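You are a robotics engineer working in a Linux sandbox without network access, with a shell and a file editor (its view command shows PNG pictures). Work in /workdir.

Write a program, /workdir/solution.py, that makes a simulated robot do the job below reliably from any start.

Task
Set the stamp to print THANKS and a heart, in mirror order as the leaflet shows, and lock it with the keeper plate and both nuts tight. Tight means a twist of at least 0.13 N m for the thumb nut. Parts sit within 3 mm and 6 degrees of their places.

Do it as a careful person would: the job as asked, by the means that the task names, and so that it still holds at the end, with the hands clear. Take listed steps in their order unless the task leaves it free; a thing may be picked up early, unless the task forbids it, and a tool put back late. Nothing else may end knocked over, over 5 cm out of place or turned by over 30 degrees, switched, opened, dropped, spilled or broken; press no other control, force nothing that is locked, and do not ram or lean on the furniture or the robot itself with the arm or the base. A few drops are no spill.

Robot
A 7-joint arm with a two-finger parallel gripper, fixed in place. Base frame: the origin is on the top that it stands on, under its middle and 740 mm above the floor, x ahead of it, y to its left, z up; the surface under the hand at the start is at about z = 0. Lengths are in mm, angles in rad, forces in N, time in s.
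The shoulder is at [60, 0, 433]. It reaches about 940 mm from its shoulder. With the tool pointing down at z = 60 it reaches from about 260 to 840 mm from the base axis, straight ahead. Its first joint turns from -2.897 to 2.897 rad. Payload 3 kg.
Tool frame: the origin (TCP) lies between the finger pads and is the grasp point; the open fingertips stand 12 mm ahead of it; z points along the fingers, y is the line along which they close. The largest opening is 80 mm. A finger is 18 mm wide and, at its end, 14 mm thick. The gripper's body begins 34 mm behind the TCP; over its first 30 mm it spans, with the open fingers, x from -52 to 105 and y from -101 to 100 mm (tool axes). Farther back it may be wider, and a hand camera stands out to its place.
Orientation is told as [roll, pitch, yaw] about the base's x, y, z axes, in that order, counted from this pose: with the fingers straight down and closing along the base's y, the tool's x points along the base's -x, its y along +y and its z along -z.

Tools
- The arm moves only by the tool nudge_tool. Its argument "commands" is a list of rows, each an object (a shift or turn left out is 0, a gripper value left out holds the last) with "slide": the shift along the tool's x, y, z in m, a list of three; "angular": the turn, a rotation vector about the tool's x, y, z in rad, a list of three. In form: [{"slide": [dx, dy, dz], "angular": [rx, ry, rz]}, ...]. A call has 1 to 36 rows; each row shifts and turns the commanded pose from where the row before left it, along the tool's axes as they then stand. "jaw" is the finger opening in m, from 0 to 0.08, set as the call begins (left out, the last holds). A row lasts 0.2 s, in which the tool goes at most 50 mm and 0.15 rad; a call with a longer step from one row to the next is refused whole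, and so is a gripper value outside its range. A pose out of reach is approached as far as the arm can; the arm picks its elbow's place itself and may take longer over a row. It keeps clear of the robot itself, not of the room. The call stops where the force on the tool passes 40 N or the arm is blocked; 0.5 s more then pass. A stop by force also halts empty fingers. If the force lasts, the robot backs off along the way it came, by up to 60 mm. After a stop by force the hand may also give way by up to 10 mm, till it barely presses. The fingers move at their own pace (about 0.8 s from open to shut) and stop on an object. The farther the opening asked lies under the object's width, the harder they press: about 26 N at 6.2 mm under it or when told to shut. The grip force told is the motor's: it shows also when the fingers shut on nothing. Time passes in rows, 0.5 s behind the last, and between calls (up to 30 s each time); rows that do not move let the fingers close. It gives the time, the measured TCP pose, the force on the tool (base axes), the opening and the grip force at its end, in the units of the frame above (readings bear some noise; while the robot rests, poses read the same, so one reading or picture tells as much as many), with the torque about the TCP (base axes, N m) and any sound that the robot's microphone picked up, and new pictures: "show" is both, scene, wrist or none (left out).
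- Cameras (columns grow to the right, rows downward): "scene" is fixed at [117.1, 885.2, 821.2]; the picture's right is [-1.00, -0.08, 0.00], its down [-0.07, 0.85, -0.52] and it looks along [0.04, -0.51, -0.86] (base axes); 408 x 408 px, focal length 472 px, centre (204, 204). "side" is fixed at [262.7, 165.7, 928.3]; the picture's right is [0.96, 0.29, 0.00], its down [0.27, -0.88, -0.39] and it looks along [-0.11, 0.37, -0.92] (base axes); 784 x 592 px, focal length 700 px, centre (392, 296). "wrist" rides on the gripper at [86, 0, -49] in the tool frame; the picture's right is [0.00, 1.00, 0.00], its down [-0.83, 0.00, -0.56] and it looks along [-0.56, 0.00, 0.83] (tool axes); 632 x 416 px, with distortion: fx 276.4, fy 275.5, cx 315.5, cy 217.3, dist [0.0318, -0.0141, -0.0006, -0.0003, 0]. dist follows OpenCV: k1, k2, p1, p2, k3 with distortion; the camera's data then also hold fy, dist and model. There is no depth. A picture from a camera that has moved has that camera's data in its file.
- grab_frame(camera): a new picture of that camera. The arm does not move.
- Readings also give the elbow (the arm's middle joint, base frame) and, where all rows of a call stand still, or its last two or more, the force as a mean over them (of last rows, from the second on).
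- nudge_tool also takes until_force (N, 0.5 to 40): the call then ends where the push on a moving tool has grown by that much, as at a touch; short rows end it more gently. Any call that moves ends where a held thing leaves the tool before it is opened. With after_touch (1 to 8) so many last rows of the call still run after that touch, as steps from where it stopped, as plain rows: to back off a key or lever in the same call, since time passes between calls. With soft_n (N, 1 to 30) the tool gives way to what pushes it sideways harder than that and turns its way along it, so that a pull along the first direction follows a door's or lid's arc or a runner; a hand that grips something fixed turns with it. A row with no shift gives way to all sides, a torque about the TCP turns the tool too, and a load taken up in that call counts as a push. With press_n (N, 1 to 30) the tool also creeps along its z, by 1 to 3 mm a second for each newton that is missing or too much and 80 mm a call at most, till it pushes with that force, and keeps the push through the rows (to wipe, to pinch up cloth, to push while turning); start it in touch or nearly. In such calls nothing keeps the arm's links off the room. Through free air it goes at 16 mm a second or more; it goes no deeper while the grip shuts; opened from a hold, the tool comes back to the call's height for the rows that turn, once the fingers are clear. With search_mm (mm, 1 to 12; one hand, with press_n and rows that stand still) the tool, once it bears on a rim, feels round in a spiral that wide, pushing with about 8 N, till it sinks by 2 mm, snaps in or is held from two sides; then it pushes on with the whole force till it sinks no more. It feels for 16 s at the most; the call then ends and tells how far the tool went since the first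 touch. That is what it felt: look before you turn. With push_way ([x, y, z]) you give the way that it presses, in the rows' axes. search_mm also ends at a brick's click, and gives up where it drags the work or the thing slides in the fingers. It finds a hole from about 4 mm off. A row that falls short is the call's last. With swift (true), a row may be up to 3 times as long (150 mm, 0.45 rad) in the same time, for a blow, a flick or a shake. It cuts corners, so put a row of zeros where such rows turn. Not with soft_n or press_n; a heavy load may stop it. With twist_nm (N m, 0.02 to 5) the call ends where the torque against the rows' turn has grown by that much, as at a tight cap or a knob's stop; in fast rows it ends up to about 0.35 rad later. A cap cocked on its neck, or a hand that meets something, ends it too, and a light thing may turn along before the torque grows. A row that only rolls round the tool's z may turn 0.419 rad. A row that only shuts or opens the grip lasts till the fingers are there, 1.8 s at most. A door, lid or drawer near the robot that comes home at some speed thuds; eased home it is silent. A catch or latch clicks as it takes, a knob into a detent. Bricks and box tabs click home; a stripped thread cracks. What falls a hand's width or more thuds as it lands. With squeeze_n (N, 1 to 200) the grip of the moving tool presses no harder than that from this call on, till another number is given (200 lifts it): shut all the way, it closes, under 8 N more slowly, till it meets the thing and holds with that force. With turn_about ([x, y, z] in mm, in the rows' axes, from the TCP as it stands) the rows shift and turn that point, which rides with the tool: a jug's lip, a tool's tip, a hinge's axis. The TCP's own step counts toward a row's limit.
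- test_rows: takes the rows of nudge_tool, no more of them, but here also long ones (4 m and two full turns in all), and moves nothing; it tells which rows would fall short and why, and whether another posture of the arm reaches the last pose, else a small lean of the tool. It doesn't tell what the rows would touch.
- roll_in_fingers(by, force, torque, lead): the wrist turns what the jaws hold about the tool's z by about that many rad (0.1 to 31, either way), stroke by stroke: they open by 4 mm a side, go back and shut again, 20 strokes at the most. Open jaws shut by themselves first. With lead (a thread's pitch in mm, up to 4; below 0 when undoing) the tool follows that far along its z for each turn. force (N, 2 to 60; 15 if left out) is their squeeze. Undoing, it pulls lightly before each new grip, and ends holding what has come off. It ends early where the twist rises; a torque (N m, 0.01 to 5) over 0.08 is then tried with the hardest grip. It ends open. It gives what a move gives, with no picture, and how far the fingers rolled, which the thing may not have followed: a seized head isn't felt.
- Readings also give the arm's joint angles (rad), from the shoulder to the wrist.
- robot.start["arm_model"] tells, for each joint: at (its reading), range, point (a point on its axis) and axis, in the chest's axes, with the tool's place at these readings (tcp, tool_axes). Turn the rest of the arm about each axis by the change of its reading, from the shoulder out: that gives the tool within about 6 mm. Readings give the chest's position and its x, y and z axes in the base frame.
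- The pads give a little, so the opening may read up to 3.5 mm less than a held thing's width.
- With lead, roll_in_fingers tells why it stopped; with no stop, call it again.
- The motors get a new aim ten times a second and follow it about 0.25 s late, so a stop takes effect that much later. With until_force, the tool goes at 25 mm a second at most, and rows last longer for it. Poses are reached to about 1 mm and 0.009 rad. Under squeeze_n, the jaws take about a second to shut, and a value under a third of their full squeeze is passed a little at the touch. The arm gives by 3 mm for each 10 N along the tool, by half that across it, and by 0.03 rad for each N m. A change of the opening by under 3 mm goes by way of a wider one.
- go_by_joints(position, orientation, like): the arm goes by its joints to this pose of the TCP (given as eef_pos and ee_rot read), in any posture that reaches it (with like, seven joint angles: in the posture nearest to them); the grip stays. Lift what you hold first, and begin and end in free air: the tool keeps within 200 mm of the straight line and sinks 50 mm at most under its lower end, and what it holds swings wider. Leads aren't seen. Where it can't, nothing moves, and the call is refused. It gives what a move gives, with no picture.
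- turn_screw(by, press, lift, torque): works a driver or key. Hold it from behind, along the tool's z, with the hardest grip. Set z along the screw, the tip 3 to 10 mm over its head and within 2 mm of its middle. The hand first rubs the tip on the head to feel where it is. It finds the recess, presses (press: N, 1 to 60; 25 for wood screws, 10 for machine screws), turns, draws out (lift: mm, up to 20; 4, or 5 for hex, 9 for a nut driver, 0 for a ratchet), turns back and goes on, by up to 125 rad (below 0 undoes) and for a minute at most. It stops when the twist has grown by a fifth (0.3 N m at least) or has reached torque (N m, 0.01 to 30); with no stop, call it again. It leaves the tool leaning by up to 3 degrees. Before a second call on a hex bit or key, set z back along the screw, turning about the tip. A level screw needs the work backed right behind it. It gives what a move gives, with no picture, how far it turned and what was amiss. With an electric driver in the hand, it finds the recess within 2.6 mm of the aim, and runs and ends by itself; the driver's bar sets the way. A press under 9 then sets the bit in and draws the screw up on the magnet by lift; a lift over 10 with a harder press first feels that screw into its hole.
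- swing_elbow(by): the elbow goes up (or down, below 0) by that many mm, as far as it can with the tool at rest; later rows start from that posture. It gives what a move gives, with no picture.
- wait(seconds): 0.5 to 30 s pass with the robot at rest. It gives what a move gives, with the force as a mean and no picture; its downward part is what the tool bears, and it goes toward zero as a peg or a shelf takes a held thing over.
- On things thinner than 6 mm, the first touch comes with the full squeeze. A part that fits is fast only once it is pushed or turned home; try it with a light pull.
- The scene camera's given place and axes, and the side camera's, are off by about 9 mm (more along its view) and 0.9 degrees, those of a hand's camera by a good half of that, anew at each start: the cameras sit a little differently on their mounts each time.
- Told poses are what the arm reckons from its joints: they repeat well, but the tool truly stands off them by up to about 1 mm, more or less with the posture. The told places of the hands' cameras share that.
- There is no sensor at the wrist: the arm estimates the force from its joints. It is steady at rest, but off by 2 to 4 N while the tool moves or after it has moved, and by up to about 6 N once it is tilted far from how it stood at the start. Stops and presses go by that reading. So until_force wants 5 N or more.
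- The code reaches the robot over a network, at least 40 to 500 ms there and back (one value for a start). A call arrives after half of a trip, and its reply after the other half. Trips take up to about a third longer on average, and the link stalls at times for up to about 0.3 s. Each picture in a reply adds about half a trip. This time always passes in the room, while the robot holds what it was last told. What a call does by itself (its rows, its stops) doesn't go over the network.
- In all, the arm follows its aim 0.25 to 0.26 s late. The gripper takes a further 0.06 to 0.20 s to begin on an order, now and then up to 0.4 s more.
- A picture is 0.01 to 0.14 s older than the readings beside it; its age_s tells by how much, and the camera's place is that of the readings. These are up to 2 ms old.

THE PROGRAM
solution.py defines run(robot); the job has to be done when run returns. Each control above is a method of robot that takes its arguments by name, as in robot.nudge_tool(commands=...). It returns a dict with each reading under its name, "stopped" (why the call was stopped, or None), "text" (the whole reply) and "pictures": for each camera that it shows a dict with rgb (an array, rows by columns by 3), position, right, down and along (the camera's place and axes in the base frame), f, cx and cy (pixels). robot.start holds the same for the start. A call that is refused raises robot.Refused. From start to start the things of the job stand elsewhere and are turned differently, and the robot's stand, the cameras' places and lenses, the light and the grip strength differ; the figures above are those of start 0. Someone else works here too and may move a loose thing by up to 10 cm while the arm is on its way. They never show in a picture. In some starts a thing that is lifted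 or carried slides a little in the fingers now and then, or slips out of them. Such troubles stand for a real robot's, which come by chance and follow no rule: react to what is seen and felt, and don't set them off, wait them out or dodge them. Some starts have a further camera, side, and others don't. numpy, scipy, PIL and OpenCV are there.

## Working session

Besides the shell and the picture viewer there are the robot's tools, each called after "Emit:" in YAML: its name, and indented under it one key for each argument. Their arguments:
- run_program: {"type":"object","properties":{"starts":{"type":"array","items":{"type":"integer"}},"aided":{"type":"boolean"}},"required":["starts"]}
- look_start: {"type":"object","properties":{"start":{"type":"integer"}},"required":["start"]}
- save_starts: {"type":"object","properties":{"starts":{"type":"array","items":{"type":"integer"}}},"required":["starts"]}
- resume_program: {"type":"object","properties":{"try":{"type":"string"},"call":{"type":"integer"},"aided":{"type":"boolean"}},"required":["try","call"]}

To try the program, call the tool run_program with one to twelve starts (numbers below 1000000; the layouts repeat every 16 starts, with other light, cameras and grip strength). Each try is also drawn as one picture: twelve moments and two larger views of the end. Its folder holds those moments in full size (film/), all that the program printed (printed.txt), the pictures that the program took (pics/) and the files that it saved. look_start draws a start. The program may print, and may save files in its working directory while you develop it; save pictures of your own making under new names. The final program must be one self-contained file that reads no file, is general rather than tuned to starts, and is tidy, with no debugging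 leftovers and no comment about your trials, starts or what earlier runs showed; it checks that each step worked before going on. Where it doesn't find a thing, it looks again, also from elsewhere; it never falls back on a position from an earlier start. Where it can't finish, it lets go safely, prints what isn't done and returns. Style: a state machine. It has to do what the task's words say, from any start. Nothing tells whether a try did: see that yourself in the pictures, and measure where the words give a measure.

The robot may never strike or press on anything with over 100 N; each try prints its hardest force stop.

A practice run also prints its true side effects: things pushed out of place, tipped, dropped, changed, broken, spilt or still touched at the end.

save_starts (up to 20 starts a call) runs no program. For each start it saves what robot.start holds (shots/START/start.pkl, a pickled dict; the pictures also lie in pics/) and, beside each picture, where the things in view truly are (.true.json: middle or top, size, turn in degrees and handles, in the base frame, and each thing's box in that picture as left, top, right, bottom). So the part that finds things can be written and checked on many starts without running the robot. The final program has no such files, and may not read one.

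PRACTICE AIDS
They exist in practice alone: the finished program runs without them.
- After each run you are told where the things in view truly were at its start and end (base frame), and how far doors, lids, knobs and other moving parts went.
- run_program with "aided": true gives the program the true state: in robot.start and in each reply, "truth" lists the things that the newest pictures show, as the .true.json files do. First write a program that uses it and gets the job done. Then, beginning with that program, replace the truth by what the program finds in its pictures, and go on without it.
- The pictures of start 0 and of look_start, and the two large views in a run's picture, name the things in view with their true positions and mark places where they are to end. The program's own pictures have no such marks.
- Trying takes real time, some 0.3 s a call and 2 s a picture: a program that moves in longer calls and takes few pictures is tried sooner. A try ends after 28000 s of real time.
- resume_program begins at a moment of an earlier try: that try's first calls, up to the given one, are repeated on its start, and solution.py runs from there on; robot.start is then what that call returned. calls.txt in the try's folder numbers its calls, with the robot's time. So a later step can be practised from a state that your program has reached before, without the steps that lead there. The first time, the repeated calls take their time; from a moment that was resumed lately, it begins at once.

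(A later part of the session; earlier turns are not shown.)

```bash
cd /workdir; cat dev/src/p2.py
```

```text
# ---------------------------------------------------------------------------------------------
# Seeing with the hand camera
# ---------------------------------------------------------------------------------------------

TABLE_ERROR = 1.0                      # how far off z = 0 the arm may reckon the table
WARM = 0.25                            # wood and brass are warmer than the table by more than this


class Camera:
    """The lens and the mount of the hand camera, and the colour that it gives to the table."""

    def __init__(self, reading):
        picture = reading['pictures']['wrist']
        self.size = picture['rgb'].shape[1::-1]
        self.lens = np.array([[picture['f'], 0, picture['cx'] - 0.5],
                              [0, picture.get('fy', picture['f']), picture['cy'] - 0.5], [0, 0, 1]])
        self.maps = cv2.initUndistortRectifyMap(self.lens, np.array(picture.get('dist', [0.0] * 5)),
                                                None, self.lens, self.size, cv2.CV_32FC1)
        told = rigid(picture['position'])
        axes = np.array([picture['right'], picture['down'], picture['along']]).T
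        told[:3, :3] = Rotation.from_matrix(axes).as_matrix()
        self.mount = inv(pose_of(np.r_[reading['eef_pos'], reading['ee_rot']])) @ told
        self.mount_error = 11.0
        self.table_colour = np.zeros(3, np.float32)


class View:
    """One picture of the hand camera, free of distortion, as logarithms of red, green and blue."""

    def __init__(self, camera, reading):
        self.camera = camera
        self.tool = pose_of(np.r_[reading['eef_pos'], reading['ee_rot']])
        self.opening = reading['grip_width']
        rgb = reading['pictures']['wrist']['rgb'].astype(np.float32)
        rgb = cv2.remap(rgb, *camera.maps, cv2.INTER_CUBIC, borderMode=cv2.BORDER_REPLICATE)
        self.rgb = cv2.GaussianBlur(np.maximum(rgb, 0), (0, 0), 0.6)

    @property
    def pose(self):
        return self.tool @ self.camera.mount

    @property
    def eye(self):
        return self.pose[:3, 3]

    def project(self, points):
        local = apply(inv(self.pose), points) @ self.camera.lens.T
        return local[:, :2] / np.maximum(local[:, 2:], 1e-3)

    def rays(self, pixels):
        return np.c_[pixels, np.ones(len(pixels))] @ inv(self.camera.lens).T @ self.pose[:3, :3].T

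    def sees(self, points, solids=(), border=8):
        """Which points lie in the picture with neither a finger nor a solid in front of them."""
        pixels = self.project(points)
        seen = ((pixels > border) & (pixels < np.array(self.camera.size) - border)).all(1)
        fingers = [solid(self.tool, corners) for corners in finger_boxes(self.opening)]
        seen[seen] = ~(hidden(points[seen], self.eye, fingers, self.camera.mount_error)
                       | hidden(points[seen], self.eye, solids))
        return seen

    def flatten(self, grid, z, solids=()):
        """The picture laid on a level plane, as log colours relative to the table's, and where
        that plane is in sight."""
        to_camera = inv(self.pose) @ grid.pose(z)
        warp = self.camera.lens @ to_camera[:3, [0, 1, 3]]
        rgb = cv2.warpPerspective(self.rgb, warp, (grid.count,) * 2, borderMode=cv2.BORDER_REPLICATE,
                                  flags=cv2.INTER_LINEAR | cv2.WARP_INVERSE_MAP)
        coarse = Grid(grid.centre, grid.half, max(grid.step, grid.half / 60))
        seen = self.sees(coarse.points(z), solids, 3).reshape(coarse.count, -1).astype(np.uint8)
        seen = cv2.resize(seen, rgb.shape[:2], interpolation=cv2.INTER_NEAREST_EXACT) > 0
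        return np.log(rgb + 6) - self.camera.table_colour, seen

    def ground(self, reach):
        """The point of the table that the picture is centred on, at most `reach` from the eye."""
        axis = self.pose[:3, :3] @ (0, -0.15, 1)
        return self.eye + axis * min(self.eye[2] / max(-axis[2], 1e-3), reach)


class Grid:
    """A square of cells on a level plane; columns run along x and rows along y."""

    def __init__(self, centre, half, step):
        self.centre, self.half, self.step = np.array(centre[:2], float), half, step
        self.count = 2 * round(half / step) + 1
        self.corner = self.centre - step * (self.count // 2)

    def pose(self, z):
        return rigid((*self.corner, z)) @ np.diag([self.step, self.step, 1, 1])

    def place(self, row, column):
        return self.corner + self.step * np.array([column, row]).T

    def points(self, z):
        rows, columns = np.indices((self.count,) * 2).reshape(2, -1)
        return np.c_[self.place(rows, columns), np.full(len(rows), z)]

    def covers(self, point, border):
        return (np.abs(point[:2] - self.centre) < self.half - border).all()

    def read(self, cells, points):
        index = np.round((points[:, :2] - self.corner) / self.step).astype(int)
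        columns, rows = np.clip(index, 0, self.count - 1).T
        return cells[rows, columns]


def warmth(colours):
    return colours[..., 0] - colours[..., 2]


def redness(colours):
    return colours[..., 0] - colours[..., 1]


def find_outline(view, name, z, centre, half, solids=(), yaws=None):
    """The best match of the frame's or the plate's outline, lying level with its underside at z.
    Returns a score from 0 to 1 and the pose."""
    top = SHAPES[name].boxes[0][1, 2]
    grid = Grid(centre, half + 125, 2.0)
    colours, seen = view.flatten(grid, z + top, solids)
    if name == 'plate':
        shade, soft = warmth(colours), 0.04
        outer, inner = rectangle(116, 22, 0, 4), rectangle(64.7, 11.8, 0, 6)
        points, normals = np.r_[outer[0], inner[0]], np.r_[outer[1], -inner[1]]
    else:
        shade, soft = colours.mean(2), 0.012
        points, normals = rectangle(120, 34, 0, 4)
        seen &= cv2.dilate((np.abs(warmth(colours)) > 0.45).astype(np.uint8), np.ones((3, 3))) == 0
    shade = cv2.GaussianBlur(shade, (0, 0), 1.2)
    rise_y, rise_x = np.gradient(shade)
    scale = seen / (np.hypot(rise_x, rise_y) + soft)
    rise = np.pad(np.stack([rise_x * scale, rise_y * scale]), ((0, 0), (2, 2), (2, 2)))
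    count, best = 2 * round(half / grid.step) + 1, (-1.0, None)
    first = grid.count // 2 - count // 2
    for yaw in np.arange(0, np.pi, 0.035) if yaws is None else yaws:
        turn = upright(0, 0, 0, yaw)
        cells = np.round(apply(turn, points)[:, :2] / grid.step).astype(int) + first + 2
        score = np.zeros((count, count), np.float32)
        for (column, row), (nx, ny, _) in zip(cells, apply(turn, normals).tolist()):
            window = rise[:, row:row + count, column:column + count]
            score += nx * window[0] + ny * window[1]
        row, column = np.unravel_index(score.argmax(), score.shape)
        if score[row, column] / len(points) > best[0]:
            place = grid.place(row + first, column + first)
            best = (score[row, column] / len(points), upright(*place, z, yaw))
    return best


def glyph_templates():
    """For each turn of a block, on a 1 mm grid: its face, each glyph's shades with zero mean over
    the face, and weights for the bare wood that each glyph leaves."""
    yaws = np.arange(72) * np.pi / 36
    offsets = Grid((0, 0), 13, 1).points(0)
    inks = [cv2.GaussianBlur(draw_glyph(name) / 255, (0, 0), 7) for name in GLYPHS]
    faces, shades, bare = [], [], []
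    for yaw in yaws:
        local = apply(upright(0, 0, 0, -yaw), offsets)[:, :2]
        columns, rows = np.clip(np.round(local * INK_SCALE) + INK_MIDDLE, 0, 2 * INK_MIDDLE).astype(int).T
        light = np.array([1 - ink[rows, columns] for ink in inks])
        faces.append((np.abs(local) < (8.4, 10.4)).all(1))
        shades.append((light - light[:, faces[-1]].mean(1, keepdims=True)) * faces[-1])
        bare.append((light > 0.9) * faces[-1])
    faces, shades, bare = (np.array(a, np.float32) for a in (faces, shades, bare))
    return yaws, faces, shades / norm(shades, axis=2, keepdims=True), bare / bare.sum(2, keepdims=True)


GLYPH_YAWS, GLYPH_FACES, GLYPH_SHADES, GLYPH_BARE = glyph_templates()


def find_blocks(view, grid, z, solids):
    """Blocks that stand upright at the level z, on a 1 mm grid."""
    colours, seen = view.flatten(grid, z + GLYPH_LEVEL, solids)
    seen = cv2.erode(seen.astype(np.uint8), np.ones((13, 13)), borderValue=0) > 0
    wood = np.clip((warmth(colours) - 0.1) / 0.15, 0, 1)
    likely = seen & (cv2.blur(wood, (21, 21)) > 0.25) & (cv2.blur(wood, (91, 91)) < 0.6)
    rows, columns = np.nonzero(likely[13:-13, 13:-13])
    green_windows, wood_windows = (np.lib.stride_tricks.sliding_window_view(cells, (27, 27))
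                                   for cells in (np.exp(colours[..., 1]), wood))
    scores = np.zeros((len(rows), len(GLYPHS)), np.float32)
    turns = np.zeros(scores.shape, int)
    for start in range(0, len(rows), 4000):
        some = slice(start, start + 4000)
        green, woody = (w[rows[some], columns[some]].reshape(-1, 27 * 27) for w in (green_windows, wood_windows))
        mean_square = (green @ GLYPH_FACES.T) ** 2 / GLYPH_FACES.sum(1)
        spread = np.sqrt(green ** 2 @ GLYPH_FACES.T - mean_square * (1 - 0.05 ** 2))
        match = np.tensordot(green, GLYPH_SHADES, (1, 2)) / spread[..., None]
        match *= np.minimum(np.tensordot(woody, GLYPH_BARE, (1, 2)) / 0.9, 1)
        scores[some], turns[some] = match.max(1), match.argmax(1)
    rows, columns = rows + 13, columns + 13
    hue = cv2.blur(redness(colours), (15, 15))[rows, columns]
    brass = cv2.blur(warmth(colours), (15, 15))[rows, columns] > 0.62
    scores[(hue > 0.4) | brass, :-1] *= 0.6
    scores[hue < 0.3, -1] *= 0.6
    found, places = [], grid.place(rows, columns)
    while scores.max(initial=0) > 0.64:
        index, glyph = np.unravel_index(scores.argmax(), scores.shape)
        away = norm(places - places[index], axis=1)
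        pose = upright(*places[index], z, GLYPH_YAWS[turns[index, glyph]])
        found.append(Thing(GLYPHS[glyph], pose, dict(zip(GLYPHS, scores[away < 4].max(0))),
                           norm(view.eye - pose[:3, 3])))
        scores[away < 16] = 0
    return found


def lacks_glyph(view, name, pose, solids):
    """Whether the face of a block in this pose would be in sight, but its glyph is not there."""
    face = GLYPH_FACES[0] > 0
    points = apply(pose, Grid((0, 0), 13, 1).points(GLYPH_LEVEL)[face])
    sight = view.eye - points.mean(0)
    if name not in GLYPHS or sight @ pose[:3, 2] < 0.5 * norm(sight) or not view.sees(points, solids).all():
        return False
    green = cv2.remap(view.rgb, view.project(points)[None].astype(np.float32), None, cv2.INTER_LINEAR)[0, :, 1]
    return GLYPH_SHADES[0, GLYPHS.index(name), face] @ green < 0.45 * norm(green - green.mean())


def find_nuts(view, grid, z, solids):
    """Nuts that lie flat at the level z, on a 1 mm grid: brass rings with a dark hole."""
    colours, seen = view.flatten(grid, z + NUT_HIGH, solids)
    radius = norm(Grid((0, 0), 22, 1).points(0), axis=1).reshape(45, 45)

    def mean(cells, inner, outer):
        ring = ((radius >= inner) & (radius <= outer)).astype(np.float32)
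        return cv2.filter2D(cells.astype(np.float32), -1, ring / ring.sum())

    yellow = warmth(colours) - 1.2 * np.maximum(redness(colours) - 0.25, 0)
    brass = np.clip((yellow - 0.45) / 0.35, 0, 1) * seen
    hole = mean(colours[..., 0], 5.5, 8.5) - mean(colours[..., 0], 0, 2.5)
    score = (mean(brass, 5, 9.5) - mean(brass, 17, 22)) * np.clip(0.5 + hole, 0, 1) + 0.05 * hole
    found = []
    while score.max() > 0.5:
        row, column = np.unravel_index(score.argmax(), score.shape)
        pose = upright(*grid.place(row, column), z, 0)
        found.append(Thing('nut', pose, {'nut': min(score.max(), 1.0)}, norm(view.eye - pose[:3, 3])))
        cv2.circle(score, (int(column), int(row)), 20, 0, -1)
    return found


def find_lumps(view, grid, z, solids):
    """Wooden or brass things of about a part's size that lie on the level z in any way."""
    colours, seen = view.flatten(grid, z, solids)
    warm = cv2.morphologyEx((warmth(colours) > WARM).astype(np.uint8), cv2.MORPH_CLOSE, np.ones((5, 5)))
    warm = cv2.morphologyEx(warm * seen, cv2.MORPH_OPEN, np.ones((6, 6)))
    found = []
    count, labels, extents, middles = cv2.connectedComponentsWithStats(warm)
    for label, (*_, width, height, area), (column, row) in zip(range(1, count), extents[1:], middles[1:]):
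        if area > 110 and max(width, height) < 90 and np.percentile(redness(colours)[labels == label], 25) < 0.36:
            place = view.eye + (np.r_[grid.place(row, column), z] - view.eye) * (1 - 12 / (view.eye[2] - z))
            found.append(Thing('lump', upright(*place[:2], z, 0), seen_from=norm(view.eye - place)))
    return found


def edge_offsets(view, shape, pose, solids, reach):
    """How far, in pixels, the picture's edges lie from the shape's. Returns the offsets, their
    slopes for a small motion of the shape in its own frame, and the number of edges looked for."""
    to_camera = inv(view.pose) @ pose
    eye = inv(to_camera)[:3, 3]
    points, along, first, second = shape.edges.transpose(1, 0, 2)
    to_eye = (eye - points) / norm(eye - points, axis=1)[:, None]
    keep = ((first * to_eye).sum(1) > 0.01) & ((second * to_eye).sum(1) > 0.01)
    keep &= ~hidden(points, eye, [solid(np.eye(4), corners) for corners in shape.opaque], -0.3)
    keep[keep] = view.sees(apply(pose, points[keep]), solids)
    points, along = points[keep], along[keep]
    pixels = view.project(apply(pose, points))
    tangent = view.project(apply(pose, points + 0.1 * along)) - pixels
    tangent /= norm(tangent, axis=1)[:, None] + 1e-9
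    normal = tangent[:, ::-1] * (-1, 1)

    spans = pixels[:, None] - pixels[None]
    across = np.abs((spans * normal[:, None]).sum(2))
    crowded = ((across > 0.7) & (across < 2.5) & (np.abs((spans * tangent[:, None]).sum(2)) < 6)
               & (np.abs(tangent @ tangent.T) > 0.98)).any(1) & (reach < 2.5)
    points, pixels, tangent, normal = (a[~crowded] for a in (points, pixels, tangent, normal))
    if not len(points):
        return np.zeros(0), np.zeros((0, 6)), 0

    steps = np.arange(-reach - 1, reach + 1.01, 0.5)
    profile = 0
    for shift in (-1.2, 0, 1.2):
        probe = pixels[:, None] + steps[:, None] * normal[:, None] + shift * tangent[:, None]
        profile = profile + cv2.remap(view.rgb, probe.astype(np.float32), None, cv2.INTER_CUBIC) / 3
    slope = norm(profile[:, 2:] - profile[:, :-2], axis=2)
    before, peak, after = slope[:, :-2], slope[:, 1:-1], slope[:, 2:]
    merit = np.sqrt(peak) * np.exp(-0.5 * (steps[2:-2] / reach) ** 2) * (peak >= before) * (peak >= after)
    at = np.arange(len(points)), merit.argmax(1)
    offsets = steps[2:-2][at[1]] + 0.25 * (before[at] - after[at]) \
        / np.minimum(before[at] - 2 * peak[at] + after[at], -1e-6)
    found = (merit[at] > 0) & (peak[at] > 3)

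    local = apply(to_camera, points)
    pull = normal * np.diag(view.camera.lens)[:2] / local[:, 2:]
    pull = np.c_[pull, -(pull * local[:, :2]).sum(1) / local[:, 2]] @ to_camera[:3, :3]
    return offsets[found], np.c_[pull, np.cross(points, pull)][found], len(points)


@dataclass
class Fit:
    pose: np.ndarray
    support: float                     # the share of the edges looked for that were found in place
    information: np.ndarray


LEVEL = (5, 5, 0.05, 1e-4, 1e-4, 0.1)              # leeway of a thing that stands at a known height
NEARBY = (1, 1, 1, 0.03, 0.03, 0.03)               # of one that was measured before
FREE = (5, 5, 5, 0.1, 0.1, 0.1)


def fit(views, thing, leeway, solids=(), reach=4.0):
    """Moves a thing's model onto its edges in the views. `leeway` is how far it may be off along
    and about its own axes, `reach` how many pixels the first search spans."""
    pose, stiffness = thing.pose, np.diag(1 / np.square(leeway))
    for reach in [r for r in (16, 12, 9, 7, 5, 4, 3) if r <= reach] + [2.5, 2, 1.5, 1.5]:
        offsets, slopes, counts = zip(*(edge_offsets(v, thing.shape, pose, solids, reach) for v in views))
        offsets, slopes = np.concatenate(offsets), np.vstack(slopes)
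        tolerance = np.maximum(0.9, thing.shape.rounding * norm(slopes[:, :3], axis=1))
        moved, step, scale = twist_of(inv(thing.pose) @ pose), np.zeros(6), np.maximum(reach / 4, 0.39 * tolerance)
        for _ in range(4):
            weights = 1 / (1 + ((offsets - slopes @ step) / scale) ** 2) / (8 * scale ** 2)
            information = slopes.T @ (slopes * weights[:, None])
            step = np.linalg.solve(information + stiffness, slopes.T @ (weights * offsets) - stiffness @ moved)
        pose = pose @ rigid(step[:3], step[3:])
    support = (np.abs(offsets - slopes @ step) < tolerance).sum() / max(sum(counts), 20)
    return Fit(pose, support, information)


class Silhouette:
    """The warm patch that a view shows near a point, on a small screen with 1 mm cells. A cell
    counts +1 in the patch, -1 outside it, and 0 where other things could be the cause."""

    HALF = 48

    def __init__(self, view, point, wooden, others):
        self.eye, self.turn = view.eye, view.pose[:3, :3]
        local = (point - self.eye) @ self.turn
        self.depth, self.corner = local[2], local[:2] - self.HALF
        cells = Grid(local, self.HALF, 1).points(self.depth)
        points, size = cells @ self.turn.T + self.eye, (2 * self.HALF + 1,) * 2
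        rgb = cv2.remap(view.rgb, view.project(points).reshape(*size, 2).astype(np.float32), None, cv2.INTER_LINEAR)
        warm = warmth(np.log(rgb + 6) - view.camera.table_colour) > WARM
        beyond = self.eye + 2 * (points - self.eye)
        telling = view.sees(points, others, 2) & ~(warm.ravel() & hidden(beyond, self.eye, wooden, 2.5))
        telling = telling.reshape(size)
        patches = cv2.morphologyEx((warm & telling).astype(np.uint8), cv2.MORPH_OPEN, np.ones((2, 2)))
        patch = np.zeros(size, np.uint8)
        for outline in cv2.findContours(patches, cv2.RETR_EXTERNAL, cv2.CHAIN_APPROX_NONE)[0]:
            if cv2.pointPolygonTest(outline, (self.HALF,) * 2, True) > -14:
                cv2.drawContours(patch, [outline], 0, 1, -1)
        ink = np.zeros(size, np.uint8)
        if patch.any():
            cv2.fillConvexPoly(ink, cv2.convexHull(cv2.findNonZero(patch)), 1)
            ink &= rgb[..., 0] < 0.7 * np.percentile(rgb[patch > 0, 0], 80)
        self.gain = np.where(patch | ink, 1, -1 * telling).astype(np.float32)
        self.area = (self.gain > 0).sum()
        self.ray = (points[self.gain.ravel() > 0].mean(0) if self.area else point) - self.eye

    def match(self, hulls):
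        cover = np.zeros(self.gain.shape, np.float32)
        for corners in hulls:
            local = (corners - self.eye) @ self.turn
            cells = (local[:, :2] * self.depth / local[:, 2:] - self.corner) * 16
            cv2.fillConvexPoly(cover, cv2.convexHull(cells.astype(np.int32)), 1, cv2.LINE_8, 4)
        return np.vdot(cover, self.gain)


def find_pose(views, name, point, wooden, others):
    """The pose of a block or nut that lies near a point in any way: first by its silhouettes in
    the views, then by its edges. `wooden` and `others` are the solids of the known things."""
    shape = SHAPES[name]
    for _ in range(3):
        screens = [Silhouette(view, point, wooden, others) for view in views]
        across = [(np.eye(3) - np.outer(s.ray, s.ray) / (s.ray @ s.ray)) * (s.area > 40) for s in screens]
        point = np.linalg.solve(sum(across) + 0.01 * np.eye(3),
                                sum(a @ s.eye for a, s in zip(across, screens)) + 0.01 * point)
    centred = rigid(-shape.boxes[0].mean(0))
    area = max(sum(screen.area for screen in screens), 300)

    def match(pose):
        hulls = [apply(pose @ centred, corners) for corners in shape.hulls]
        return sum(screen.match(hulls) for screen in screens) / area

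    def climb(pose):
        score = match(pose)
        for size in (3, 3, 1.5, 1.5, 0.7):
            for step in size * np.vstack([np.eye(6), -np.eye(6)]):
                trial = pose @ rigid(step[:3], step[3:] / 14)
                score, pose = max((score, pose), (match(trial), trial), key=lambda pair: pair[0])
        return score, pose

    starts = [rigid(point, turn) for turn in Rotation.random(1200, random_state=0).as_rotvec()]
    peaks = sorted(map(climb, sorted(starts, key=match)[-60:]), key=lambda peak: -peak[0])
    fits = [fit(views, Thing(name, pose @ centred @ flip), FREE, wooden + others)
            for _, pose in peaks[:12] for flip in (np.eye(4), FLIP)]
    best = max(fits, key=lambda seen: seen.support + 2 * match(seen.pose @ inv(centred)))
    return best, match(best.pose @ inv(centred))


def calibrate(camera, views, things, solids):
    """Corrects the camera's mount, and the poses of the frame and the plate, so that all views
    agree. Returns the height of the table and the number of views that agree on the frame."""
    sightings = []
    for view, (index, thing) in itertools.product(views, enumerate(things)):
        others = solids + solids_of(t for t in things if t is not thing)
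        score, pose = find_outline(view, thing.name, thing.place[2], thing.place, 36, others,
                                   yaw_of(thing.pose) + np.linspace(-0.07, 0.07, 7))
        seen = fit([view], Thing(thing.name, pose), (5, 5, 10, 0.015, 0.015, 0.05), others, reach=9)
        if score > 0.35 and seen.support > 0.5:
            spread = inv(seen.information + 1e-6 * np.eye(6)) + np.diag(np.square([0.25] * 3 + [0.0015] * 3))
            sightings.append((view.tool, inv(view.pose) @ seen.pose, index, np.linalg.cholesky(inv(spread)).T))

    def unpack(x):
        poses = [upright(*thing.place, yaw_of(thing.pose)) @ upright(dx, dy, x[6] - things[0].place[2], turn)
                 for thing, (dx, dy, turn) in zip(things, x[7:].reshape(-1, 3))]
        return camera.mount @ rigid(x[:3], x[3:6]), poses

    def errors(x):
        mount, poses = unpack(x)
        misses = [weight @ twist_of(inv(tool @ mount @ seen) @ poses[index])
                  for tool, seen, index, weight in sightings]
        return np.concatenate([*misses, x / np.r_[[8] * 3, [0.012] * 3, 0.6, [30, 30, 0.2] * len(things)]])

    x = np.zeros(7 + 3 * len(things))
    most = np.where(np.arange(len(x)) == 6, TABLE_ERROR, np.inf)
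    for loss in ('soft_l1', 'cauchy'):
        x = least_squares(errors, x, bounds=(-most, most), loss=loss, f_scale=2, x_scale='jac').x
    misses = norm(errors(x)[:-len(x)].reshape(-1, 6), axis=1)
    agreeing = sum(miss < 6 and things[index].name == 'frame' for miss, (_, _, index, _) in zip(misses, sightings))
    camera.mount, poses = unpack(x)
    for thing, pose in zip(things, poses):
        thing.pose = pose
    return x[6], agreeing


def stereo_points(first, second, normal):
    """Places of the corners in the first view, found by trying each height against the second.
    The surface round each corner is taken to have the given normal."""
    greys = [np.log(view.rgb.mean(2) + 6) for view in (first, second)]
    corners = cv2.goodFeaturesToTrack(greys[0], 1500, 0.002, 4)
    if corners is None:
        return np.zeros((0, 3))
    patches = corners + Grid((0, 0), 4, 1).points(0)[:, :2].astype(np.float32)
    middles = first.rays(corners[:, 0])
    middles /= np.maximum(-middles[:, 2:], 0.05)
    rays = first.rays(patches.reshape(-1, 2)).reshape(len(corners), -1, 3)
    rays = (rays * ((middles @ normal)[:, None] / np.minimum(rays @ normal, -0.05))[..., None]).reshape(-1, 3)

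    def texture(grey, pixels):
        values = cv2.remap(grey, pixels.reshape(patches.shape).astype(np.float32), None, cv2.INTER_LINEAR)
        values -= values.mean(1, keepdims=True)
        return values / (norm(values, axis=1, keepdims=True) + 0.02)

    drops = 1 / np.linspace(1 / (first.eye[2] + 20), 1 / (first.eye[2] - 285), 130)
    wanted = texture(greys[0], patches)
    match = np.array([(wanted * texture(greys[1], second.project(first.eye + drop * rays))).sum(1)
                      for drop in drops])
    best = match.argmax(0)
    rival = np.where(np.abs(np.arange(len(drops))[:, None] - best) > 4, match, -1).max(0)
    points = first.eye + middles * drops[best][:, None]
    clear = (match.max(0) > 0.7) & (1 - rival > 1.3 * (1 - match.max(0)))
    return points[clear & first.sees(points) & second.sees(points)]


def best_sheet(points):
    """The plane leaning back like a leaflet that most points lie on: its pose and those points."""
    def gaps(sheet, points):
        return points @ heading(sheet[0] + np.pi / 2) - np.tan(LEAFLET_LEAN) * (points[:, 2] - 5) - sheet[1]

    most = 0
    for yaw in np.arange(0, 2 * np.pi, 0.02):
        feet = np.sort(gaps((yaw, 0), points))
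        counts = np.searchsorted(feet, feet + 8) - np.arange(len(feet))
        if counts.max() > most:
            most, sheet = counts.max(), (yaw, feet[counts.argmax()] + 4)
    for _ in range(3):
        along = points @ heading(sheet[0])
        order = np.sort(along[np.abs(gaps(sheet, points)) < 5])
        run = max(np.split(order, np.nonzero(np.diff(order) > 90)[0] + 1), key=len)
        on = (np.abs(gaps(sheet, points)) < 5) & (along >= run[0]) & (along <= run[-1])
        sheet = least_squares(gaps, sheet, loss='soft_l1', args=(points[on],)).x
    foot = heading(sheet[0] + np.pi / 2) * (sheet[1] - 5 * np.tan(LEAFLET_LEAN))
    return upright(*foot, sheet[0]), on


def find_leaflets(pairs):
    """The leaflets in pairs of views, as (pose, left end, right end)."""
    def raised_points(normal):
        points = np.vstack([stereo_points(*pair, normal) for pair in pairs])
        return points[(points[:, 2] > 40) & (points[:, 2] < 280)]

    def in_sight(pose, x):
        points = apply(pose, [(x, z * np.tan(LEAFLET_LEAN), z) for z in range(30, 240, 20)])
        return np.any([a.sees(points) & b.sees(points) for a, b in pairs], axis=0).sum()

    points, found = raised_points(Z), []
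    if len(points) >= 20:
        points = raised_points(best_sheet(points)[0][:3, :3] @ (0, -np.cos(LEAFLET_LEAN), np.sin(LEAFLET_LEAN)))
    while len(points) >= 20:
        pose, on = best_sheet(points)
        if on.sum() < 20:
            break
        along = np.sort(apply(inv(pose), points[on])[:, 0])
        left, right = along[1] - 12, along[-2] + 12
        if in_sight(pose, left - 30) > in_sight(pose, right + 30):
            right = max(right, left + LEAFLET_WIDTH)
        else:
            left = min(left, right - LEAFLET_WIDTH)
        if np.ptp(points[on, 2]) > 30:
            found.append((pose, left, right))
        points = points[~on & (distance(points, [leaflet_solid(pose, left, right)]) > 20)]
    return found


def bare_table(view, grid, solids):
    """Which cells are in sight, and which of those show the table with nothing on it."""
    colours, seen = view.flatten(grid, 0, solids)
    colours = cv2.GaussianBlur(colours, (0, 0), 0.8)
    rough = cv2.morphologyEx(colours.mean(2), cv2.MORPH_GRADIENT, np.ones((3, 3))) > 0.14
    plain = (np.abs(warmth(colours)) < 0.11) & (np.abs(redness(colours)) < 0.08) & (colours.mean(2) > -0.75)
    return seen, seen & plain & ~rough
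```

```bash
cd /workdir; cat dev/src/p3.py
```

```text
# ---------------------------------------------------------------------------------------------
# Moving the arm
# ---------------------------------------------------------------------------------------------

SHOULDER = np.array([60.0, 0.0, 433.0])
WRIST_REACH = (240.0, 711.0)           # from the shoulder
YAW_RANGE = (-1.9, 3.45)               # of the tool, counted from its azimuth
TRAVEL_LEVEL = 46.0                    # above all that lies on the table
NO_WALL_WITHIN = 520.0                 # of the shoulder
BRISK, CARRYING, SLOW = 45.0, 24.0, 10.0           # mm for each row
STILL = {'slide': [0, 0, 0]}
PLAIN_POSTURE = np.array([0, 0.1, 0, 2.2, 0, 0.84, 0])
PLAY = np.array([1.2] * 3 + [0.012] * 3)           # between the pose aimed at and the one reached

HAND = np.vstack([box_points(corners, 26) for corners in (
    box((-28, 28), (-102, 102), (-105, -34)), box((-53, 0), (-30, 30), (-105, -34)),
    box((30, 110), (-24, 24), (-95, -38)))])
LINK_RADII = np.array([48, 48, 55, 55, 45, 48, 60, 65, 65])
ROBOT_BODY = [solid(np.eye(4), box((-210, 146), (-150, 215), (70, 100))),
              solid(np.eye(4), slab(32, 32, 70, 900, -155, 172))]


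class Setback(Exception):
    """A step did not work out; the job recovers and tries again."""


def azimuth(place):
    return np.arctan2(place[1] - SHOULDER[1], place[0] - SHOULDER[0])


def stance_of(pose, middle=None):
    """A tool pose as a stance, with the yaw near `middle`, or else where the last joint allows."""
    turn = pose[:3, :3] @ FINGERS_DOWN
    middle = azimuth(pose[:3, 3]) + np.mean(YAW_RANGE) if middle is None else middle
    return np.r_[pose[:3, 3], np.arctan2(turn[2, 1], turn[2, 2]), -np.arcsin(turn[2, 0]),
                 middle + wrap(yaw_of(turn) - middle)]


def raised(stance, by):
    return stance + (0, 0, by, 0, 0, 0)


def backed(stance, by):
    """The stance drawn back along the fingers."""
    return np.r_[stance[:3] - by * pose_of(stance)[:3, 2], stance[3:]]


def between(start, goal, step, turn):
    """Stances from after the start up to the goal, at most a step and a turn apart."""
    count = max(norm(goal[:3] - start[:3]) / step, norm(goal[3:] - start[3:]) / turn, 1e-6)
    return list(np.linspace(start, goal, int(np.ceil(count)) + 1)[1:])


def spread(way, step, turn):
    return [stance for a, b in zip(way, way[1:]) for stance in between(a, b, step, turn)]


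class Skeleton:
    """The arm's joints and links."""

    def __init__(self, reading):
        model = reading['arm_model']
        self.zero, self.ranges, self.axes = (np.array(model[key]) for key in ('at', 'range', 'axis'))
        self.points = np.array(model['point']) + reading['chest position']
        self.tool = rigid(np.array(model['tcp']) + reading['chest position'])
        self.tool[:3, :3] = np.transpose(model['tool_axes'])

    def chain(self, joints):
        """A point on each joint's axis, each axis, and the tool's pose."""
        moved, points, axes = np.eye(4), [], []
        for point, axis, angle in zip(self.points, self.axes, joints - self.zero):
            points.append(apply(moved, point))
            axes.append(moved[:3, :3] @ axis)
            turn = rigid(turn=angle * axis)
            turn[:3, 3] = point - turn[:3, :3] @ point
            moved = moved @ turn
        return np.array(points), np.array(axes), moved @ self.tool

    def balls(self, joints):
        """The middles of balls, of LINK_RADII, that cover the links."""
        points, axes, _ = self.chain(joints)
        wrist, forearm, side = points[4], -axes[4], axes[5]
        return np.array([points[6] - 35 * axes[6], points[6] + 50 * axes[6], wrist, wrist + 75 * side,
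                         wrist + 100 * forearm + 75 * side, wrist + 190 * forearm + 50 * side,
                         wrist + 280 * forearm, points[3] + 55 * axes[3], points[3] - 55 * axes[3]])

    def foresee(self, joints, stances):
        """The joint angles that follow stances by the least motion, as the arm does."""
        path = [joints]
        for goal in map(pose_of, stances):
            points, axes, tool = self.chain(path[-1])
            miss = np.r_[(goal - tool)[:3, 3] / 1000, cv2.Rodrigues(goal[:3, :3] @ tool[:3, :3].T)[0].ravel()]
            slopes = np.c_[np.cross(axes, tool[:3, 3] - points) / 1000, axes]
            path.append(path[-1] + slopes @ np.linalg.solve(slopes.T @ slopes + 1e-5 * np.eye(6), miss))

    def leeway(self, path, room):
        """Along a path of joint angles: how far the joints are from their ends, and the links from things."""
        spares = np.minimum(path - self.ranges[:, 0], self.ranges[:, 1] - path).min(1)
        return spares, np.array([room.gap(self.balls(joints), LINK_RADII) for joints in path])

    def is_free(self, path, room, floor):
        """Whether, along a path of joint angles, the joints stay in range and the links come no
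        nearer to things than `floor`, or than they are at its start."""
        spares, gaps = self.leeway(path, room)
        return spares.min() > min(0.05, spares[0] - 0.01) and gaps.min() > min(floor, gaps[0]) - 3


class Arm:
    """Turns stances into rows for the robot, and keeps its readings."""

    def __init__(self, robot):
        self.robot = robot
        self.camera, self.skeleton = Camera(robot.start), Skeleton(robot.start)
        self.read(robot.start)
        self.aim = self.stance

    def read(self, reply):
        self.reply, self.opening = reply, reply['grip_width']
        self.pose = pose_of(np.r_[reply['eef_pos'], reply['ee_rot']])
        self.joints = q = np.array(reply['joint angles'])
        self.stance = stance_of(self.pose, q[0] + q[2] * np.cos(q[1]) - q[4] * np.cos(q[5]) - q[6])

    def rows(self, stances):
        """The robot takes slides in tenths of a mm, so each row makes up for the last one's rounding."""
        pose, rows = pose_of(self.aim), []
        for stance in stances:
            step = twist_of(inv(pose) @ pose_of(stance))
            slide, turn = step[:3].round(1), step[3:]
            rows.append({'slide': (slide / 1000).tolist(), 'angular': turn.tolist()})
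            pose = pose @ rigid(slide, turn)
        return rows

    def nudge(self, stances, rests=0, **options):
        """One call of the robot. Returns None, or why it ended early."""
        self.read(self.robot.nudge_tool(commands=self.rows(stances) + [STILL] * rests, **options))
        stop = self.reply['stopped'] or next((key for key in self.reply if 'out of reach' in key), None)
        goal = self.stance if stop else stances[-1] if stances else self.aim
        self.aim = np.clip(goal, self.stance - PLAY, self.stance + PLAY)
        return stop

    def move(self, way, step=BRISK, look=False, turn=0.14, **options):
        """Goes through the stances of a way that should be free; returns a view if asked to."""
        stances = spread([self.aim, *way], step, turn)
        for calls_left in range((len(stances) - 1) // 34, -1, -1):
            some, stances = stances[:34], stances[34:]
            last = {'show': 'wrist'} if look and not calls_left else {}
            stop = self.nudge(some, rests=int(not calls_left), **options, **last)
            if stop:
                raise Setback(stop)
        return View(self.camera, self.reply) if look else None

    def settle(self, goal, within=0.55):
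        """Goes to a nearby stance and trims away what it stands off."""
        self.move([goal], SLOW)
        allowed = np.array([within] * 2 + [max(within, 0.7)] + [0.006] * 3)
        for _ in range(3):
            off = goal - self.stance
            if (np.abs(off) <= allowed).all():
                break
            self.move([self.aim + 0.7 * off * (np.abs(off) > allowed)], SLOW)

    def feel(self, shift, force):
        """Moves by a shift of up to 90 mm, but stops at a touch. Returns whether it touched."""
        stop = self.nudge(between(self.aim, self.aim + np.r_[shift, 0, 0, 0], 2.5, 1)[:36], until_force=force)
        if stop and 'force' not in stop:
            raise Setback(stop)
        return bool(stop)

    def jaws(self, opening, **options):
        self.nudge([], rests=1, jaw=min(opening, 80) / 1000, **options)

    def look(self):
        self.nudge([], rests=1, show='wrist')
        return View(self.camera, self.reply)

    def can_follow(self, way, room, floor):
        """Whether the whole arm gets along a way."""
        path = self.skeleton.foresee(self.joints, spread([self.stance, *way], 22, 0.08))
        if not self.skeleton.is_free(path, room, floor):
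            return False
        try:
            verdict = self.robot.test_rows(commands=self.rows(spread([self.aim, *way], 150, 0.6)[:36]))
        except self.robot.Refused:
            return False
        return not any('fall short' in key for key in verdict)

    def unwind(self, room, front):
        """Takes the arm by its joints, in short hops, toward its plain posture high over the
        table. Returns false if it is about there already, or if there is no room for that."""
        if norm(self.joints[3:6] - PLAIN_POSTURE[3:6]) < 0.6:
            return False
        bearing, floor = azimuth(self.stance), min(room.slack(self.stance, front), 0) - 3
        for aside, turn in itertools.product((0, 0.3, -0.3, 0.6, -0.6), (0, 0.8, -0.8)):
            last_joint = np.clip(bearing - self.stance[5], -2.6, 1.1) + turn
            path = np.linspace(self.joints, PLAIN_POSTURE + (bearing + aside, 0, 0, 0, 0, 0, last_joint), 41)
            stances = [stance_of(self.skeleton.chain(joints)[2]) for joints in path]
            if self.skeleton.is_free(path, room, 0) and all(
                    room.slack(s, front) > floor and room.lifted(s, front)[2] < s[2] + 8 for s in stances):
                return sum(map(self.hop, stances[8::8], path[8::8])) > 0
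        return False

    def hop(self, stance, joints):
        """Goes by the joints to a stance, if the robot finds a way there."""
        try:
            self.read(self.robot.go_by_joints(position=stance[:3].tolist(), orientation=wrap(stance[3:]).tolist(),
                                              like=joints.tolist()))
        except self.robot.Refused:
            return False
        self.aim = self.stance
        if self.reply['stopped']:
            raise Setback(self.reply['stopped'])
        return True


class Room:
    """What the arm has to keep clear of."""

    def __init__(self):
        self.leaflets = []             # (pose, left end, right end)
        self.margin = 28.0             # kept from the leaflets
        self.table = 0.0               # its height
        self.outline = None            # a solid over the table as far as it was seen

    @property
    def solids(self):
        return [leaflet_solid(*leaflet) for leaflet in self.leaflets]

    @property
    def screens(self):
        """The leaflets and the robot, a little enlarged: nothing is looked for behind these."""
        return grown(self.solids + ROBOT_BODY, 6)

    def gap(self, middles, radii):
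        """How far balls are clear of the leaflets and of the table's far edges. A wall may or may
        not stand at such an edge, so reaching over it counts for less."""
        radii, middles = np.broadcast_to(radii, middles.shape[:-1]).ravel(), middles.reshape(-1, 3)
        gaps = distance(middles, self.solids) - radii - self.margin
        if self.outline is not None:
            near = NO_WALL_WITHIN - norm((middles - SHOULDER)[:, :2], axis=1)
            gaps = np.minimum(gaps, np.maximum(-distance(middles, [self.outline]) - radii, near) / 6)
        return gaps.min()

    def slack(self, stance, front):
        """By how much a stance is clear of the room, the robot and the ends of its reach.
        `front` holds points of the fingers and their load, in the tool frame."""
        pose = pose_of(stance)
        place, axis = pose[:3, 3], pose[:3, 2]
        neck = place - 207 * axis
        inward = SHOULDER - neck - axis * (axis @ (SHOULDER - neck))
        wrist = neck + 88 * inward / norm(inward)
        hand = apply(pose, np.vstack([HAND, front]))
        links = np.array([place - 135 * axis, neck, wrist])
        reach, turn = norm(wrist - SHOULDER), stance[5] - azimuth(place)
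        rigid_limits = min(distance(hand, ROBOT_BODY).min() - 4,
                           (distance(links, ROBOT_BODY) - (45, 45, 55)).min(),
                           hand[:len(HAND), 2].min() - self.table - 4, hand[:, 2].min() - self.table + 0.5,
                           reach - WRIST_REACH[0], WRIST_REACH[1] - reach,
                           300 * min(turn - YAW_RANGE[0], YAW_RANGE[1] - turn))
        return min(self.gap(hand, 0), self.gap(links, (48, 55, 70)), 10 * rigid_limits)

    def lifted(self, stance, front):
        """The stance, raised if need be until hand and load pass over what lies on the table."""
        lowest = apply(pose_of(stance), np.vstack([HAND, front]))[:, 2].min()
        return raised(stance, max(self.table + TRAVEL_LEVEL - lowest, 0))

    def ways(self, start, goal, front):
        """Ways from the start to the goal that are free, the plainer ones first. Only near its
        ends may a way be as tight as they are."""
        first, last = self.lifted(start, front), self.lifted(goal, front)
        ends = [(end[:2], min(self.slack(end, front), 0)) for end in (start, goal, first, last)]

        def is_free(stance):
            floor = min(0, *(slack * (1 - norm(stance[:2] - end) / 120) for end, slack in ends))
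            return self.slack(stance, front) > floor - 1.5 and self.lifted(stance, front)[2] < stance[2] + 6

        def drawn_in(stance, radius):
            return np.r_[SHOULDER[:2] + radius * heading(azimuth(stance))[:2], stance[2], 0, 0, stance[5]]

        def turned(stance, like):
            return np.r_[stance[:3], like[3:]]

        for level in (0, 120, 200, 310, 360):
            a, b = (raised(stance, max(level - stance[2], 0)) for stance in (first, last))
            middles = [[], [turned(b, a)], [turned(a, b)]]
            for radius in (460, 380, 560):
                half = drawn_in((a + b) / 2, radius)
                middles += [[half], [drawn_in(a, radius), drawn_in(b, radius)], [turned(half, a), turned(half, b)]]
            for middle in middles:
                middle = [self.lifted(stance, front) for stance in middle]
                slanting, square = [first, *middle, last], [first, a, *middle, b, last]
                for way in [square, slanting][:1 + bool(level and middle)]:
                    steps = spread(way, 20, 0.15)
                    if all(map(is_free, steps[::4] + steps)):
                        yield [s for s, before in zip([*way, goal], [start, *way]) if (s != before).any()] or [goal]
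```

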